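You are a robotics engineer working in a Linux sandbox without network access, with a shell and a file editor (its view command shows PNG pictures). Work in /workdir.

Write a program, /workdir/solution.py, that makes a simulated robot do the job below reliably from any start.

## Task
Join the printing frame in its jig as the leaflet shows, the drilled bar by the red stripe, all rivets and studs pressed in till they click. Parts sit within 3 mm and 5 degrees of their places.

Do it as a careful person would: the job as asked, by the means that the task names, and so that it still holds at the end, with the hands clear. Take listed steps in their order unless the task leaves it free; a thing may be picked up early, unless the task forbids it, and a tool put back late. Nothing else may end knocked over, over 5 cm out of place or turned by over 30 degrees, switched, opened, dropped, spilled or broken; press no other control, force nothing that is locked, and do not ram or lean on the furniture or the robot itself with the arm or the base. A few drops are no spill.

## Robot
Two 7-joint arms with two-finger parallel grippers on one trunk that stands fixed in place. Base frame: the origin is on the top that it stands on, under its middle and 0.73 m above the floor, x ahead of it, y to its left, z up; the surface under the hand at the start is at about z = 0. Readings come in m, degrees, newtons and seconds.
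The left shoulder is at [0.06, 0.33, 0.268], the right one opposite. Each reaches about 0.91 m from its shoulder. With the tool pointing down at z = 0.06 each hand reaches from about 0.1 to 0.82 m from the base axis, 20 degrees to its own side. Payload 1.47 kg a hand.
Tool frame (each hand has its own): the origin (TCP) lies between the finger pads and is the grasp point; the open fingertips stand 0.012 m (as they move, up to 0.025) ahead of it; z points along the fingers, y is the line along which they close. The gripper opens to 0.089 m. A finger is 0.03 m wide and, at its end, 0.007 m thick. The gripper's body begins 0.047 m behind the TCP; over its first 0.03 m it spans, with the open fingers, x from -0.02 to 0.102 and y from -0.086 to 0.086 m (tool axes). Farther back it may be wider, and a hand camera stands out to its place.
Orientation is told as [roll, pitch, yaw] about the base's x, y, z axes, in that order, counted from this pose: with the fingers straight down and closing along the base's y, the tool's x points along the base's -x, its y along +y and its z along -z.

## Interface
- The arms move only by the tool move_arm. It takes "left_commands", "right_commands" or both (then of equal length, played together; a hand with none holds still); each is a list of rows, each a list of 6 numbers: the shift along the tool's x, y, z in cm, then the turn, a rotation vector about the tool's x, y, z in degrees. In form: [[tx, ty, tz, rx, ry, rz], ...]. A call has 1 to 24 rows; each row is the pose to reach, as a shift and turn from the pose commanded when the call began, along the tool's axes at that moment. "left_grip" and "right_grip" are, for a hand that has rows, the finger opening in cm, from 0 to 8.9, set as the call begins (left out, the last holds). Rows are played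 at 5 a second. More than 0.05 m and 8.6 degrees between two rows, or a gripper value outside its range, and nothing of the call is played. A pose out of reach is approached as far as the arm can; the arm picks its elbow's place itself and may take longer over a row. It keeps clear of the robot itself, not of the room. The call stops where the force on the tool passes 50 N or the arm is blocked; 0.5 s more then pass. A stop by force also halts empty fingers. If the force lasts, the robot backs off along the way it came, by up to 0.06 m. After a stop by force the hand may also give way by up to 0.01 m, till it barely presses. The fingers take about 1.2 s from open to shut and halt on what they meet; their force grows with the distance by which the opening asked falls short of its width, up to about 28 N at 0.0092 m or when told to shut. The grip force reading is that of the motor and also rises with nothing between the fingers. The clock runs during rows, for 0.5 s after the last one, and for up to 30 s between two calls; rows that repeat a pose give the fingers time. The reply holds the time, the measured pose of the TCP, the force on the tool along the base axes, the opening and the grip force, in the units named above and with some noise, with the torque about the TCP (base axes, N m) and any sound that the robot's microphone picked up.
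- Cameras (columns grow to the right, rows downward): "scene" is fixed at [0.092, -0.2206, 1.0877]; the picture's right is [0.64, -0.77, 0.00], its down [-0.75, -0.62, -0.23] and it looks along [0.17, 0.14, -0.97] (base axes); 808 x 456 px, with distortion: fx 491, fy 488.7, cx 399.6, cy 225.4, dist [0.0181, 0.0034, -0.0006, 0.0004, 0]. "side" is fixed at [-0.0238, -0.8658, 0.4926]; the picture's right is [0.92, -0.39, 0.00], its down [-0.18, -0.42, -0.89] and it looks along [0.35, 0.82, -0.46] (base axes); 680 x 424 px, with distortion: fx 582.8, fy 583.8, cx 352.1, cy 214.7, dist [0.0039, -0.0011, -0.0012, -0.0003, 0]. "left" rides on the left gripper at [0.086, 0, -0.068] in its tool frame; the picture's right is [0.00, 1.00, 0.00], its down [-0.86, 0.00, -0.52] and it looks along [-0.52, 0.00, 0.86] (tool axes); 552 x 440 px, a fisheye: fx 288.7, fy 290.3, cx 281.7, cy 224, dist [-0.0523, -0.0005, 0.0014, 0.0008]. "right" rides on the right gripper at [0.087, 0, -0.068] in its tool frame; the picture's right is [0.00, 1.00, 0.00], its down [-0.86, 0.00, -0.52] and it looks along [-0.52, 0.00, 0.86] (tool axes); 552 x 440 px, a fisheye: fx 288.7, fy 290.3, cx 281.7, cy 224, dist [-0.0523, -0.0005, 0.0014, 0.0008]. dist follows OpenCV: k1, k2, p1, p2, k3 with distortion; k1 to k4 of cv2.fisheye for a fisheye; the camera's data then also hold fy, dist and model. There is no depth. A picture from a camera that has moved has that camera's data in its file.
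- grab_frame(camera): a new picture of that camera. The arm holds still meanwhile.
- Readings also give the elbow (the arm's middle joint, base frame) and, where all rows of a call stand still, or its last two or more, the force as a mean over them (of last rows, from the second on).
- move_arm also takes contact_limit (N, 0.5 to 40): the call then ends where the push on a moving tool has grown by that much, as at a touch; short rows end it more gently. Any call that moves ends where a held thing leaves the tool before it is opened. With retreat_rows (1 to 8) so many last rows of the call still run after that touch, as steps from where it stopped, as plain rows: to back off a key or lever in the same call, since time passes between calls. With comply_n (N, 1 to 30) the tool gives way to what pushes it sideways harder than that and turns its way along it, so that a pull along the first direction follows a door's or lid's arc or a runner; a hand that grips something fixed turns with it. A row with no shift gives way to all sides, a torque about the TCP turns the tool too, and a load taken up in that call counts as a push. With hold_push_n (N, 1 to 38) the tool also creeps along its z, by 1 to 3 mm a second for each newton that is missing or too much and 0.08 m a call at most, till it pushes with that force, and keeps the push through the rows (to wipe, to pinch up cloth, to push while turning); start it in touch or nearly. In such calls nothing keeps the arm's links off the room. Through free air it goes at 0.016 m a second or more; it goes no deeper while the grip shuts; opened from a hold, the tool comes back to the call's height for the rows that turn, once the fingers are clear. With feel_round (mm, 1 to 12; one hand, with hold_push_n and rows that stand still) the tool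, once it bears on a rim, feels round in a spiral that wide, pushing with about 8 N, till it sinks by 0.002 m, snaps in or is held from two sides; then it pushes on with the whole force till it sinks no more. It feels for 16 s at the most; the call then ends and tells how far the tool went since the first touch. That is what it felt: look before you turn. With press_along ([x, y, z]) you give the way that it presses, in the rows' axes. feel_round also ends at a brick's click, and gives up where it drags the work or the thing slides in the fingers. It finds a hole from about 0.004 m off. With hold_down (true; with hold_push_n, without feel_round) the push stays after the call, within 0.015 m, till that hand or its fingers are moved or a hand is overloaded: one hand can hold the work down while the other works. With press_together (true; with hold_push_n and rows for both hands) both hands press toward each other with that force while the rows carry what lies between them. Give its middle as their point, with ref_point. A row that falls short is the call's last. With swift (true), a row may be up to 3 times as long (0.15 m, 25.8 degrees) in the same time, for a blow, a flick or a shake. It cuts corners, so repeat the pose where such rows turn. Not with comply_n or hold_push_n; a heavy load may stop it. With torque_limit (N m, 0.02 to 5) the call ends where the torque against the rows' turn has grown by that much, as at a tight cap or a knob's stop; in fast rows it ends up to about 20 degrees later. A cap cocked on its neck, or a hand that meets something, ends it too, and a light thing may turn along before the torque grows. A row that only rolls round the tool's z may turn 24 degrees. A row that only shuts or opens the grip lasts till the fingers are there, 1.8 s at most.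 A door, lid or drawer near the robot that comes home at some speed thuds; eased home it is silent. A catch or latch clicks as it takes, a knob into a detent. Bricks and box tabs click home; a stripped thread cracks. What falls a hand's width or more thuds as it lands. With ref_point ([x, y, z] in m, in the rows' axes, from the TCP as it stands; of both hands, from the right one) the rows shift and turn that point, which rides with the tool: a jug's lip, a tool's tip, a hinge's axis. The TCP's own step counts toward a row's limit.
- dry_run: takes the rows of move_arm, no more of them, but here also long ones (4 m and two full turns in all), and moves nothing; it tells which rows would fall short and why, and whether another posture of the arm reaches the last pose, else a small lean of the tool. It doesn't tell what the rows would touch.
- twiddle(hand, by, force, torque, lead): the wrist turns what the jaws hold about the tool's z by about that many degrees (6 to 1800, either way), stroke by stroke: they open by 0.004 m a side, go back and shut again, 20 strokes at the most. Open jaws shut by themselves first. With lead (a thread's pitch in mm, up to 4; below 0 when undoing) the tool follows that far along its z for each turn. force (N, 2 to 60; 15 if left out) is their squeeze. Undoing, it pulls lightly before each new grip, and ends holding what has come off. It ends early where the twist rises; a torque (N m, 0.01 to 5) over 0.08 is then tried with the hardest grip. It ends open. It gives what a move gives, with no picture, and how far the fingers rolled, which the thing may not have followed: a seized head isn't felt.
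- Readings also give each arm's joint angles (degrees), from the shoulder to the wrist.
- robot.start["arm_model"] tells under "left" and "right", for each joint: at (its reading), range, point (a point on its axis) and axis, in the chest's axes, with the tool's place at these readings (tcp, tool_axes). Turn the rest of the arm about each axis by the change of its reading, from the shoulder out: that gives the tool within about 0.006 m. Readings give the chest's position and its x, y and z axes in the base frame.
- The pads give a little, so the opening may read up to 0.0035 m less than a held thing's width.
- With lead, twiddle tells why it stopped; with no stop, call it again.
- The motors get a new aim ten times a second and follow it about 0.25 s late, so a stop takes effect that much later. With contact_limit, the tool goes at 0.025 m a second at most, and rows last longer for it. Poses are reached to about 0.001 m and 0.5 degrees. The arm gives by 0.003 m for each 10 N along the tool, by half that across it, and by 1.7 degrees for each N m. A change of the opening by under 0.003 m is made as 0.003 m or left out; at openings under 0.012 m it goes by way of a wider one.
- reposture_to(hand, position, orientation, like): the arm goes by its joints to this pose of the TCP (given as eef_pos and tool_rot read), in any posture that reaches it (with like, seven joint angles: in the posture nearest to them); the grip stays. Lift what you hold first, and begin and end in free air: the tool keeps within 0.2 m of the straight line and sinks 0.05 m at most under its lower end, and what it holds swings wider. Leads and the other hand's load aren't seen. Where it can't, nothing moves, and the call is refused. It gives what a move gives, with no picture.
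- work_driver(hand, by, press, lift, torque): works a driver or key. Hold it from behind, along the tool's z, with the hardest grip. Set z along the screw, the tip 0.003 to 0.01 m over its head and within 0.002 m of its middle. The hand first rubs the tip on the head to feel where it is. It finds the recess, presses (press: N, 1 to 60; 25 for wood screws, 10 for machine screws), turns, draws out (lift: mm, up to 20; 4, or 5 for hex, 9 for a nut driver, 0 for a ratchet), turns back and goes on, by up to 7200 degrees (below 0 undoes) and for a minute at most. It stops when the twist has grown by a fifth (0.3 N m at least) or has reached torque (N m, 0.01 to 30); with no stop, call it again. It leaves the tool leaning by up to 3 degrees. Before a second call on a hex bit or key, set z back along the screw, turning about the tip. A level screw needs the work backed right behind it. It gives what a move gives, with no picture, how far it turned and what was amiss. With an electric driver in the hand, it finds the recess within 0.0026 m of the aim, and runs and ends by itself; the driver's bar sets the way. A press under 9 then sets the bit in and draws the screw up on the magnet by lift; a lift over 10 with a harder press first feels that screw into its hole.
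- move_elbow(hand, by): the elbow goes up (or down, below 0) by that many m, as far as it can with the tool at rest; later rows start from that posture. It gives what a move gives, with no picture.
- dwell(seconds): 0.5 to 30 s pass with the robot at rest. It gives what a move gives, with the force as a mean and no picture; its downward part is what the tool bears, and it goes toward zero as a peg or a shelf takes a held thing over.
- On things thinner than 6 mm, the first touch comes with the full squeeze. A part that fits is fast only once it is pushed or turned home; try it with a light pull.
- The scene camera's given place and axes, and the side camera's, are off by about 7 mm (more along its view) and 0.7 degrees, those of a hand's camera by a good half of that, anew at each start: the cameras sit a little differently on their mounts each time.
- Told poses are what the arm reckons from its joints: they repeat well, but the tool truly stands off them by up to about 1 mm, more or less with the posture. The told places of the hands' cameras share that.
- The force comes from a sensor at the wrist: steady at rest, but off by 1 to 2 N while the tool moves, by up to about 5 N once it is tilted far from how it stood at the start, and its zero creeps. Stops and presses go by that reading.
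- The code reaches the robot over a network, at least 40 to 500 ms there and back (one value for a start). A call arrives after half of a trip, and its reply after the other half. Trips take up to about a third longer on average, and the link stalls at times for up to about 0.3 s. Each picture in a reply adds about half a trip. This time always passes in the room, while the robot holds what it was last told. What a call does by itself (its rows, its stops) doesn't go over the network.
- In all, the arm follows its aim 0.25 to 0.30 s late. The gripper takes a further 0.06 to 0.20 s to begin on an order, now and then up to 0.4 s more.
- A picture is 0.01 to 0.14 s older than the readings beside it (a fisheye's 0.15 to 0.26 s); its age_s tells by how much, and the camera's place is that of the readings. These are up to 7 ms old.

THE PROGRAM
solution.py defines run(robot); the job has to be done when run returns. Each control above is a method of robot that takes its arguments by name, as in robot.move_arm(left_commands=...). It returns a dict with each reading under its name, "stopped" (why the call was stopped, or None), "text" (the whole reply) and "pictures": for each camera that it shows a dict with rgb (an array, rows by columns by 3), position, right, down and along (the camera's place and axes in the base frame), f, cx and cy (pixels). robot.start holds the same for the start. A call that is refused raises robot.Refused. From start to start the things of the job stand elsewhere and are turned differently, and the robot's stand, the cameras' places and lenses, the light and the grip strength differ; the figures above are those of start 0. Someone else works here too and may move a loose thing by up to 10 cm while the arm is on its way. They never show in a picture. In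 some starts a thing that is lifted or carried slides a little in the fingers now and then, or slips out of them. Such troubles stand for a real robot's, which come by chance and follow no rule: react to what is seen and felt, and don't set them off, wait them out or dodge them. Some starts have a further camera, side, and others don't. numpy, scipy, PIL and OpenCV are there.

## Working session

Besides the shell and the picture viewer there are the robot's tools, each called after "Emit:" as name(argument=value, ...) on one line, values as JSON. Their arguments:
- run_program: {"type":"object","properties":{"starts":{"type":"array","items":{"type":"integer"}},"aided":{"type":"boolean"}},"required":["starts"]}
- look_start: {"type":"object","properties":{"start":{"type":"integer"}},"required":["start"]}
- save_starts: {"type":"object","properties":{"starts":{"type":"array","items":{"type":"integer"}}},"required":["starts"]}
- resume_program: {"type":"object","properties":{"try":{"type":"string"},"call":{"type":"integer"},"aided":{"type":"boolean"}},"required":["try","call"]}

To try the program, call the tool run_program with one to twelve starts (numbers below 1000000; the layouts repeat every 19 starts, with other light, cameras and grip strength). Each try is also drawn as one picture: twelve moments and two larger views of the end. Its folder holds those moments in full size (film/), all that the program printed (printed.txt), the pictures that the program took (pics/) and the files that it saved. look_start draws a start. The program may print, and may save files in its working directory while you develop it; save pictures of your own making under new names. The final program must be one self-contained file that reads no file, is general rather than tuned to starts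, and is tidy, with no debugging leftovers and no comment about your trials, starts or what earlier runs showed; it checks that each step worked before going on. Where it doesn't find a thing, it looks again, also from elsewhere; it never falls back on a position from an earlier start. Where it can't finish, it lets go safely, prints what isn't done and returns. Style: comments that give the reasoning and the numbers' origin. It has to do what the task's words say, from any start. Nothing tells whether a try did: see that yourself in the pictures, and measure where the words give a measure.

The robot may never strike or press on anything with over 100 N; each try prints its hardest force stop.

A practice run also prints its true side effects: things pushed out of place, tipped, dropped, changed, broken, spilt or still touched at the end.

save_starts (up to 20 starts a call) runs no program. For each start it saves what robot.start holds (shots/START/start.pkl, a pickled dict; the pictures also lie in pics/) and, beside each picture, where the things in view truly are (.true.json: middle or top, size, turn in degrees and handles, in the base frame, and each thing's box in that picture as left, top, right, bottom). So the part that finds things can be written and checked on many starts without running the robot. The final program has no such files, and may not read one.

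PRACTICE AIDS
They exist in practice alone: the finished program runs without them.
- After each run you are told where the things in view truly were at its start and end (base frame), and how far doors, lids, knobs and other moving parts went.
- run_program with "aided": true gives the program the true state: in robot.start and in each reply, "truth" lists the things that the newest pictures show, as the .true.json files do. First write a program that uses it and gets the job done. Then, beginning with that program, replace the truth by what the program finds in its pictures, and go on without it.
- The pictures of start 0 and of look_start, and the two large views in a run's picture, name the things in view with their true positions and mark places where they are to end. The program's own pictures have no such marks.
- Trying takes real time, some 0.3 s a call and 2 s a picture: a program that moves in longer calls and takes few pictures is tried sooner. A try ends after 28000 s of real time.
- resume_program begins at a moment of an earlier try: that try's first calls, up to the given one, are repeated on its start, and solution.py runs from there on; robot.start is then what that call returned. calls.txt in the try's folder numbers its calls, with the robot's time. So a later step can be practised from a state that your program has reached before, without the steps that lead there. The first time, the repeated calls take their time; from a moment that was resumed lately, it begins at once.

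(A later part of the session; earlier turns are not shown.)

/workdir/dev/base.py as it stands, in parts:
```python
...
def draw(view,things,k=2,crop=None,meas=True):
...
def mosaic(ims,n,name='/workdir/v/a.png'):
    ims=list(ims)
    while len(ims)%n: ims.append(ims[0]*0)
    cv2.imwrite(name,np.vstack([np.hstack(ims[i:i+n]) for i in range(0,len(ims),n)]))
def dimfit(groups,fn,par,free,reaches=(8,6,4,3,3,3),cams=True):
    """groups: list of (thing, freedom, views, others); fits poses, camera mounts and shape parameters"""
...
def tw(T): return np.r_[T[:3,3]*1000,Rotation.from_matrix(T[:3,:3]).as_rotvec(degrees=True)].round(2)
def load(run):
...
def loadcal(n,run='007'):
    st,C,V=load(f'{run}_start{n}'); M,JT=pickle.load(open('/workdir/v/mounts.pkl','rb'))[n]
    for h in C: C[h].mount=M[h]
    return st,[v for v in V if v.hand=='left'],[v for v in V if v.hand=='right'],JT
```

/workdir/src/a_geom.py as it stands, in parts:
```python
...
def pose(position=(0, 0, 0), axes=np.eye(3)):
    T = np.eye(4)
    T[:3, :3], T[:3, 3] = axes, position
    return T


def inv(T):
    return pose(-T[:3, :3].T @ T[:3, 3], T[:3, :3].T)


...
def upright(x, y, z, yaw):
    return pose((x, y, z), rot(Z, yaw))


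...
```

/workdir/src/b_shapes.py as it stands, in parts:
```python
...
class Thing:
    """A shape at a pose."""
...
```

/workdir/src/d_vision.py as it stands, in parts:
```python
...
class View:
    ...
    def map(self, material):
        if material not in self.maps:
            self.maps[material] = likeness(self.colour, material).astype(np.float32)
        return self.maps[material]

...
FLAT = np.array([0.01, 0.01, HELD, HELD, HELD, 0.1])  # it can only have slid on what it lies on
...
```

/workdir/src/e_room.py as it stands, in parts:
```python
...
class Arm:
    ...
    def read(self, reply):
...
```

View /workdir/v/a.png

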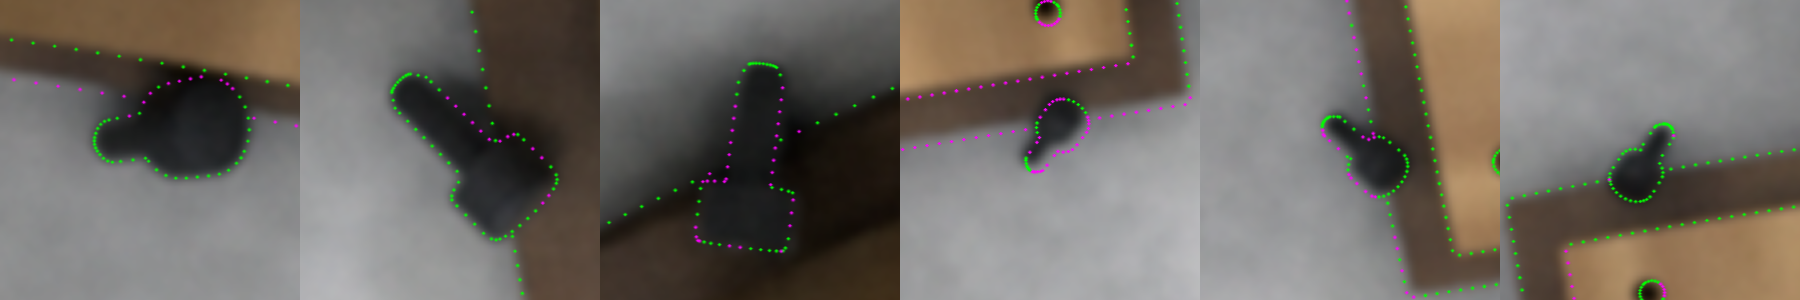

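```bash
cd /workdir && cat > dev/t9.py <<'E'
exec(open('/workdir/dev/base.py').read())
G=[];ims=[]
for n in (12,15,9,17):
    st,L,R,JT=loadcal(n); t=[t for t in st['truth'] if 'leaflet' in t['name']][0]
    T=upright(*t['centre'][:2],0,t['yaw'])@pose((0,-0.096,0)); G.append((Thing('l',LEAFLET,T),FLAT>1e-3,L[:8]+R[:8],[]))
    if n in(9,15): ims+=[(v,G[-1][0]) for v in (L[0],L[1],L[3],R[2])]
T0=[g[0].T.copy() for g in G]
dimfit(G,leaflet_shape,dict(w=210,d=110,h=265),['w','d','h'],(14,14,10,8,6,4,3,3),cams=False); print([tw(inv(a)@g[0].T) for a,g in zip(T0,G)])
mosaic([np.vstack([draw(v,[t],0.85),cv2.cvtColor(cv2.resize((v.map('paper')*255).astype(np.uint8),None,fx=0.85,fy=0.85),cv2.COLOR_GRAY2BGR)]) for v,t in ims],4)
for f in sorted(glob.glob('/workdir/shots/*/start.pkl'))[:34:3]:
    s=pickle.load(open(f,'rb')); print(f.split('/')[3],s['left_eef_pos'],s['left_tool_rot'],s['right_eef_pos'],s['right_tool_rot'])
E
python3 dev/t9.py
```

```text
hits 0.55 {'w': 210.73, 'd': 133.09, 'h': 254.69}
[array([-0.63,  2.5 ,  0.  ,  0.  ,  0.  , -0.16]), array([1.98, 2.65, 0.  , 0.  , 0.  , 0.45]), array([0.49, 3.05, 0.  , 0.  , 0.  , 0.23]), array([ 0.04,  1.77,  0.  ,  0.  ,  0.  , -0.21])]
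0 [0.3885, 0.0508, 0.306] [-0.1, -0.1, -0.1] [0.3583, -0.2931, 0.3389] [0.0, 0.0, -0.1]
1000 [0.4622, 0.0228, 0.3161] [0.0, 0.0, -0.1] [0.42, -0.3295, 0.2845] [0.0, 0.0, -0.1]
1003 [0.5081, 0.0317, 0.319] [0.1, -0.1, 0.0] [0.3801, -0.3209, 0.314] [-0.1, 0.1, -0.1]
13 [0.4518, 0.1003, 0.2799] [0.0, 0.0, 0.0] [0.3377, -0.3163, 0.3398] [-0.1, 0.1, 0.0]
16 [0.3896, 0.0339, 0.3184] [0.0, 0.1, 0.0] [0.469, -0.312, 0.2504] [-0.1, 0.0, 0.1]
19 [0.4627, 0.0099, 0.2487] [0.0, 0.0, 0.0] [0.4493, -0.3528, 0.2707] [-0.2, -0.1, 0.1]
21 [0.4621, 0.0254, 0.3393] [0.0, 0.0, 0.0] [0.4065, -0.4954, 0.2905] [0.0, 0.0, 0.0]
31 [0.4624, 0.0198, 0.2961] [0.0, 0.0, 0.0] [0.3995, -0.371, 0.2811] [0.0, 0.0, 0.0]
4 [0.3888, 0.0456, 0.2809] [0.0, 0.0, -0.1] [0.362, -0.2885, 0.332] [0.0, 0.0, -0.1]
50001 [0.4553, 0.083, 0.2567] [0.0, 0.0, 0.0] [0.4414, -0.3792, 0.2619] [0.0, 0.0, -0.1]
7 [0.3908, -0.0295, 0.3092] [0.0, 0.0, 0.1] [0.2294, -0.6928, 0.2696] [0.0, 0.0, 0.0]
999998 [0.3769, 0.1051, 0.3027] [0.1, 0.0, -0.1] [0.3622, -0.2888, 0.3136] [-0.2, -0.3, 0.0]
```

View /workdir/v/a.png

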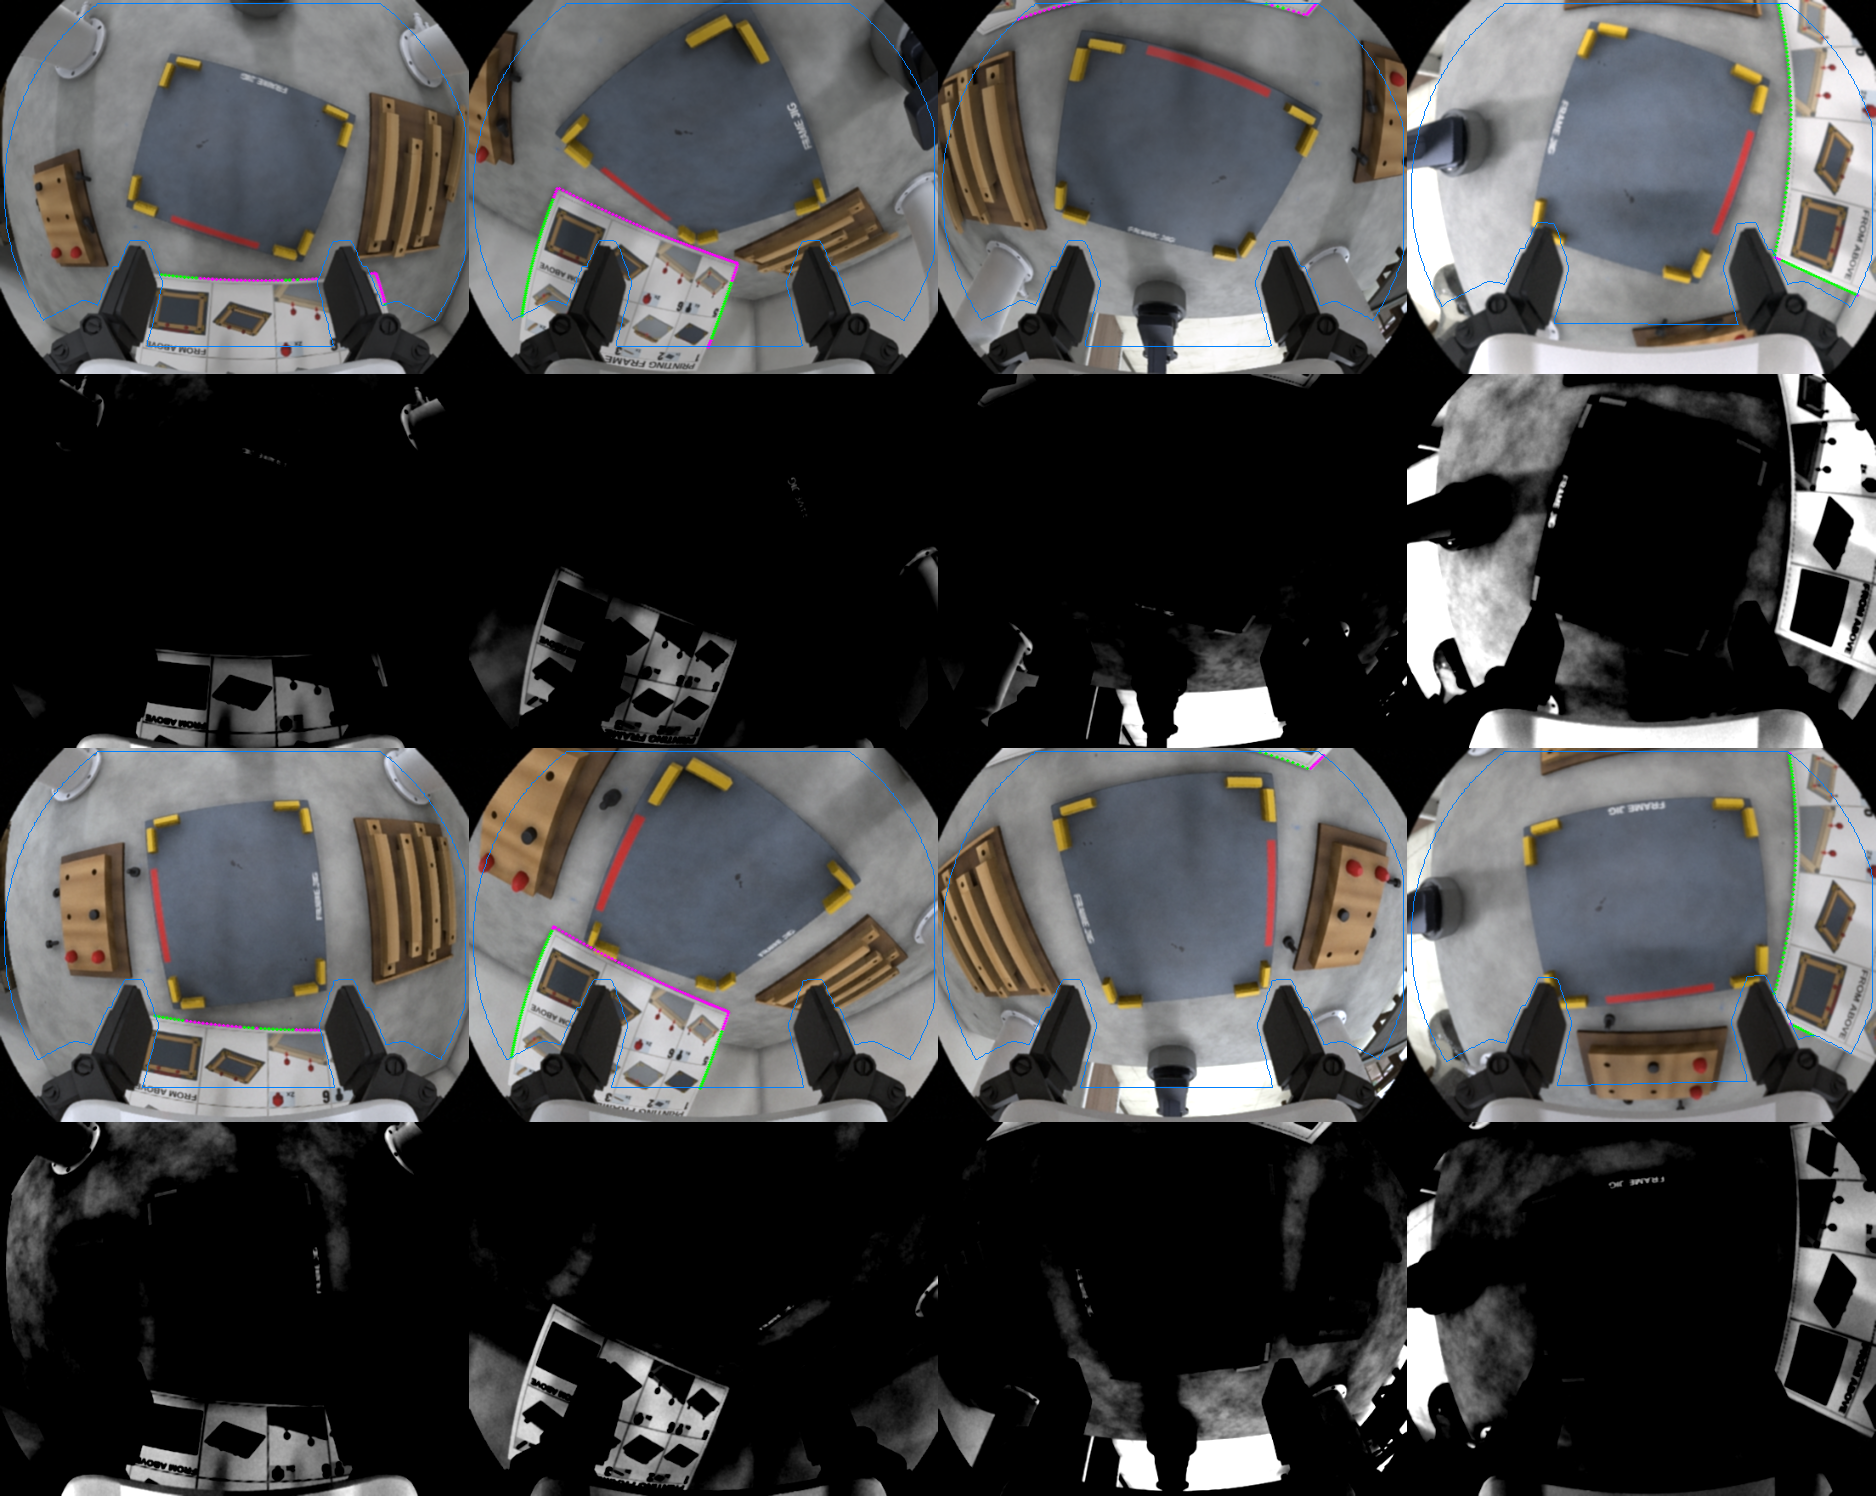

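```bash
cd /workdir; ls; wc -l src/*.py dev/*.py; cat src/a_geom.py src/b_shapes.py src/bb_parts.py
```

```text
dev
pics
runs
shots
solution.py
src
start0
v
   82 src/a_geom.py
   74 src/b_shapes.py
   75 src/bb_parts.py
  125 src/c_kin.py
  314 src/d_vision.py
  199 src/dd_find.py
  272 src/e_room.py
   63 dev/base.py
   31 dev/cam.py
   32 dev/e1.py
   37 dev/e2.py
   51 dev/e3.py
   31 dev/e4.py
   23 dev/kin.py
   30 dev/rec.py
   12 dev/shp.py
   13 dev/t1.py
   30 dev/t2.py
   11 dev/t3.py
   13 dev/t4.py
   23 dev/t5.py
   38 dev/t6.py
   14 dev/t7.py
   18 dev/t8.py
   11 dev/t9.py
   38 dev/xlib.py
 1660 total
import itertools
import re

import cv2
import numpy as np
from scipy.ndimage import gaussian_filter, maximum_filter
from scipy.spatial import ConvexHull
from scipy.spatial.transform import Rotation

MM = 0.001
X, Y, Z = np.eye(3)
DOWN = np.diag([-1.0, 1.0, -1.0])  # tool axes at roll = pitch = yaw = 0


# ---------------------------------------------------------------------------
# Poses: 4 x 4 matrices in the base frame, in metres and degrees
# ---------------------------------------------------------------------------

def unit(v):
    return v / np.linalg.norm(v, axis=-1, keepdims=True)


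def rot(axis, degrees):
    return Rotation.from_rotvec(unit(np.asarray(axis, float)) * np.radians(degrees)).as_matrix()


def pose(position=(0, 0, 0), axes=np.eye(3)):
    T = np.eye(4)
    T[:3, :3], T[:3, 3] = axes, position
    return T


def inv(T):
    return pose(-T[:3, :3].T @ T[:3, 3], T[:3, :3].T)


def apply(T, points):
    return np.asarray(points, float) @ T[:3, :3].T + T[:3, 3]


def nudge(twist):
    """The pose for a shift (m) and a rotation vector (rad)."""
    return pose(twist[:3], Rotation.from_rotvec(twist[3:]).as_matrix())


def shifted(T, by):
    return pose(T[:3, 3] + by, T[:3, :3])


def between(A, B, share):
    turn = Rotation.from_matrix(A[:3, :3].T @ B[:3, :3]).as_rotvec()
    return pose(A[:3, 3] + share * (B[:3, 3] - A[:3, 3]),
                A[:3, :3] @ Rotation.from_rotvec(share * turn).as_matrix())


def apart(A, B):
    """Distance and angle between two poses."""
    return (np.linalg.norm(A[:3, 3] - B[:3, 3]),
            np.degrees(Rotation.from_matrix(A[:3, :3].T @ B[:3, :3]).magnitude()))


def angle(a, b):
    return np.degrees(np.arccos(np.clip(unit(a) @ unit(b), -1, 1)))


def heading(v):
    return np.degrees(np.arctan2(v[1], v[0]))


def axes_from(z, y):
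    """Right-handed axes with this z, and with y as near to the given one as may be."""
    z = unit(np.asarray(z, float))
    x = unit(np.cross(y, z))
    return np.column_stack([x, np.cross(z, x), z])


def upright(x, y, z, yaw):
    return pose((x, y, z), rot(Z, yaw))


def looking_down(position, yaw, pitch=0.0):
    return pose(position, rot(Z, yaw) @ rot(Y, pitch) @ DOWN)


# ---------------------------------------------------------------------------
# Shapes: every thing is a few convex solids
# ---------------------------------------------------------------------------

class Solid:
    """A convex body of one material. A marking (hole, stripe) takes up no room."""

    def __init__(self, corners_mm, material, marking=False):
        self.corners, self.material, self.marking = np.array(corners_mm, float) * MM, material, marking
        hull = ConvexHull(self.corners)
        _, first, face = np.unique(np.round(hull.equations, 6) + 0.0, axis=0,
                                   return_index=True, return_inverse=True)
        self.planes, face = hull.equations[first], face.ravel()
        # An edge: its two corners and the two faces that meet in it.
        self.edges = np.array([(*np.delete(triangle, k), face[i], face[other])
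                               for i, triangle in enumerate(hull.simplices)
                               for k, other in enumerate(hull.neighbors[i]) if face[i] < face[other]])
        self.middle = self.corners.mean(0)
        self.radius = np.linalg.norm(self.corners - self.middle, axis=1).max()

    def entry(self, origin, rays):
        """How far each ray runs till it enters the solid; infinite where it misses."""
        result = np.full(len(rays), np.inf)
        offset = self.middle - origin
        near = offset @ offset - (rays @ offset) ** 2 < self.radius ** 2
        if near.any():
            slope = rays[near] @ self.planes[:, :3].T
            t = -(self.planes[:, :3] @ origin + self.planes[:, 3]) / np.where(slope == 0, 1e-12, slope)
            enter, leave = np.where(slope < 0, t, 0).max(1), np.where(slope >= 0, t, np.inf).min(1)
            result[near] = np.where(enter < leave, enter, np.inf)
        return result

    def gap(self, points):
        """Distance from the solid, negative inside; beside its edges somewhat too small."""
        return (points @ self.planes[:, :3].T + self.planes[:, 3]).max(-1)


def box(xs, ys, zs, material, marking=False):
    return Solid(list(itertools.product(xs, ys, zs)), material, marking)


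def turned(profile, material, at=(0, 0), marking=False):
    """A body of revolution about z from (z, radius) pairs."""
    around = np.radians(np.arange(0, 360, 15))
    return Solid([(at[0] + r * np.cos(a), at[1] + r * np.sin(a), z) for z, r in profile for a in around],
                 material, marking)


class Thing:
    """A shape at a pose."""

    def __init__(self, kind, solids, T):
        self.kind, self.solids, self.T = kind, solids, T

    @property
    def position(self):
        return self.T[:3, 3]

    def at(self, T):
        return Thing(self.kind, self.solids, T)

    def corners(self):
        return apply(self.T, np.vstack([solid.corners for solid in self.solids if not solid.marking]))

    def gap(self, points):
        local = apply(inv(self.T), points)
        return np.min([solid.gap(local) for solid in self.solids if not solid.marking], axis=0)


def fingertip(opening):
    """How far the fingertips stand ahead of the TCP: they swing on links 55 mm long."""
    return np.sqrt(0.055 ** 2 - (opening / 2 - 0.009) ** 2) - 0.0299


def finger_shape(opening):
    """Pad, blade and rib of the fingers' ends, in the tool's frame, as the hand's camera shows them."""
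    half, tip = opening / 2 / MM, fingertip(opening) / MM
    return [box((-wide, wide), (side * (half + inner), side * (half + outer)), (tip - 40, tip - short), "black")
            for wide, inner, outer, short in ((13.9, 0.1, 2, 2), (16.4, 2, 7, 3.2), (8.4, 7, 13.9, 12.3))
            for side in (-1, 1)]


def gripper_shape(opening, with_camera=True):
    """The gripper in the tool's frame, from the manual's figures and the pictures of it."""
    half, tip = opening / 2 / MM, fingertip(opening) / MM
    solids = [Solid([(x, y, -47) for x in (-20, 20) for y in (-50, 50)]
                    + [(x, y, -77) for x in (-22, 22) for y in (-56, 56)]
                    + [(x, y, -150) for x in (-39, 39) for y in (-45, 45)], "gripper")]
    for side in (-1, 1):
        solids.append(box((-15, 15), (side * half, side * (half + 7)), (tip - 40, tip), "gripper"))
        solids.append(Solid([(x, side * (half + y), tip - z) for x in (-8, 8)
                             for y, z in ((7, 12), (14, 12), (7, 40), (14, 40))], "gripper"))
        solids.append(Solid([(x, side * (half + y), tip - z) for x in (-16, 16)
                             for y, z in ((0, 40), (17, 39), (34, 56), (36, 66))]
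                            + [(x, side * y, -70) for x in (-16, 16) for y in (10, 60)], "gripper"))
    if with_camera:
        solids.append(box((68, 110), (-18, 18), (-98, -50), "gripper"))
        solids.append(Solid([(x, y, z) for y in (-8, 8)
                             for x, z in ((30, -150), (30, -125), (80, -80), (100, -95))], "gripper"))
    return solids


# Sizes in mm, measured in calibrated pictures and by touch.
# The jig: its x runs along the long bars, and the red stripe lies toward +y. Eight yellow stops
# with a lead-in stand 1.3 mm clear of the frame, which is 260 x 210 mm.
PLATE = 12


def jig_shape():
    solids = [box((-149.7, 149.7), (-124.8, 124.8), (0, PLATE), "plate"),
              box((-70.2, 70.2), (111, 121.3), (PLATE, PLATE + 0.3), "red", True)]
    section = [(1.3, PLATE), (10.9, PLATE), (10.9, 30), (3.7, 30), (1.3, 26.3)]
    for i, j in itertools.product((-1, 1), repeat=2):
        solids.append(Solid([(i * x, j * (105 + y), z) for x in (93.5, 128.9) for y, z in section], "yellow"))
        solids.append(Solid([(i * (130 + x), j * y, z) for y in (68.6, 103.8) for x, z in section], "yellow"))
    return solids


def hole(x, y, z):
    return turned([(z - 0.05, 4), (z + 0.05, 4)], "hole", (x, y), True)


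def bar_shape(half, tongue_side, drilled=()):
    """A bar as it lies in the frame: 26 mm wide, 24 mm high, with a half lap at each end."""
    solids = [box((26.6 - half, half - 26.6), (-13, 13), (-12, 12), "wood")]
    for end in (-1, 1):
        faces = (tongue_side * 0.1, tongue_side * 12)
        solids.append(box((end * (half - 26.6), end * half), (-13, 13), faces, "wood"))
        solids += [hole(end * (half - 13), 0, z) for z in faces]
    return solids + [hole(x, 0, z) for x in drilled for z in (-12, 12)]


def pin_shape(material, R, H, ch, cr, r, L, tc=2, tr=1):
    return [turned([(0, R), (H - ch, R), (H, R - cr)], material), turned([(0, r), (tc - L, r), (-L, r - tr)], material)]


JIG = jig_shape()
BARS = {"drilled bar": bar_shape(130, -1, (-50, 50)), "plain bar": bar_shape(130, -1), "short bar": bar_shape(105, 1)}
BOARD_HOLES = [(x, y, 33) for x in (-30, 30) for y in (-65, 0, 65)]
RIVET_BOARD = [box((-70, 70), (-110, 110), (0, 9), "timber"), box((-50, 50), (-90, 90), (9, 33), "wood"),
               *(hole(*at) for at in BOARD_HOLES)]
PINS = {"rivet": pin_shape("black", 7.85, 9.7, 1, 0.6, 3.8, 21, 2.3, 1.35), "stud": pin_shape("red", 9.9, 19.6, 8.3, 4, 3.7, 14, 2.3, 1.4)}
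# The leaflet stands like an easel; its origin is the middle of its foot, and it leans toward +y.
def leaflet_shape(w=210, d=110, h=265):
    return [Solid([(x, y, z) for x in (-w, w) for y, z in ((0, 0), (d, h), (d + 1, h), (1, 0))], "paper")]
LEAFLET = leaflet_shape()
HEAD_MIDDLE = 5 * MM
```

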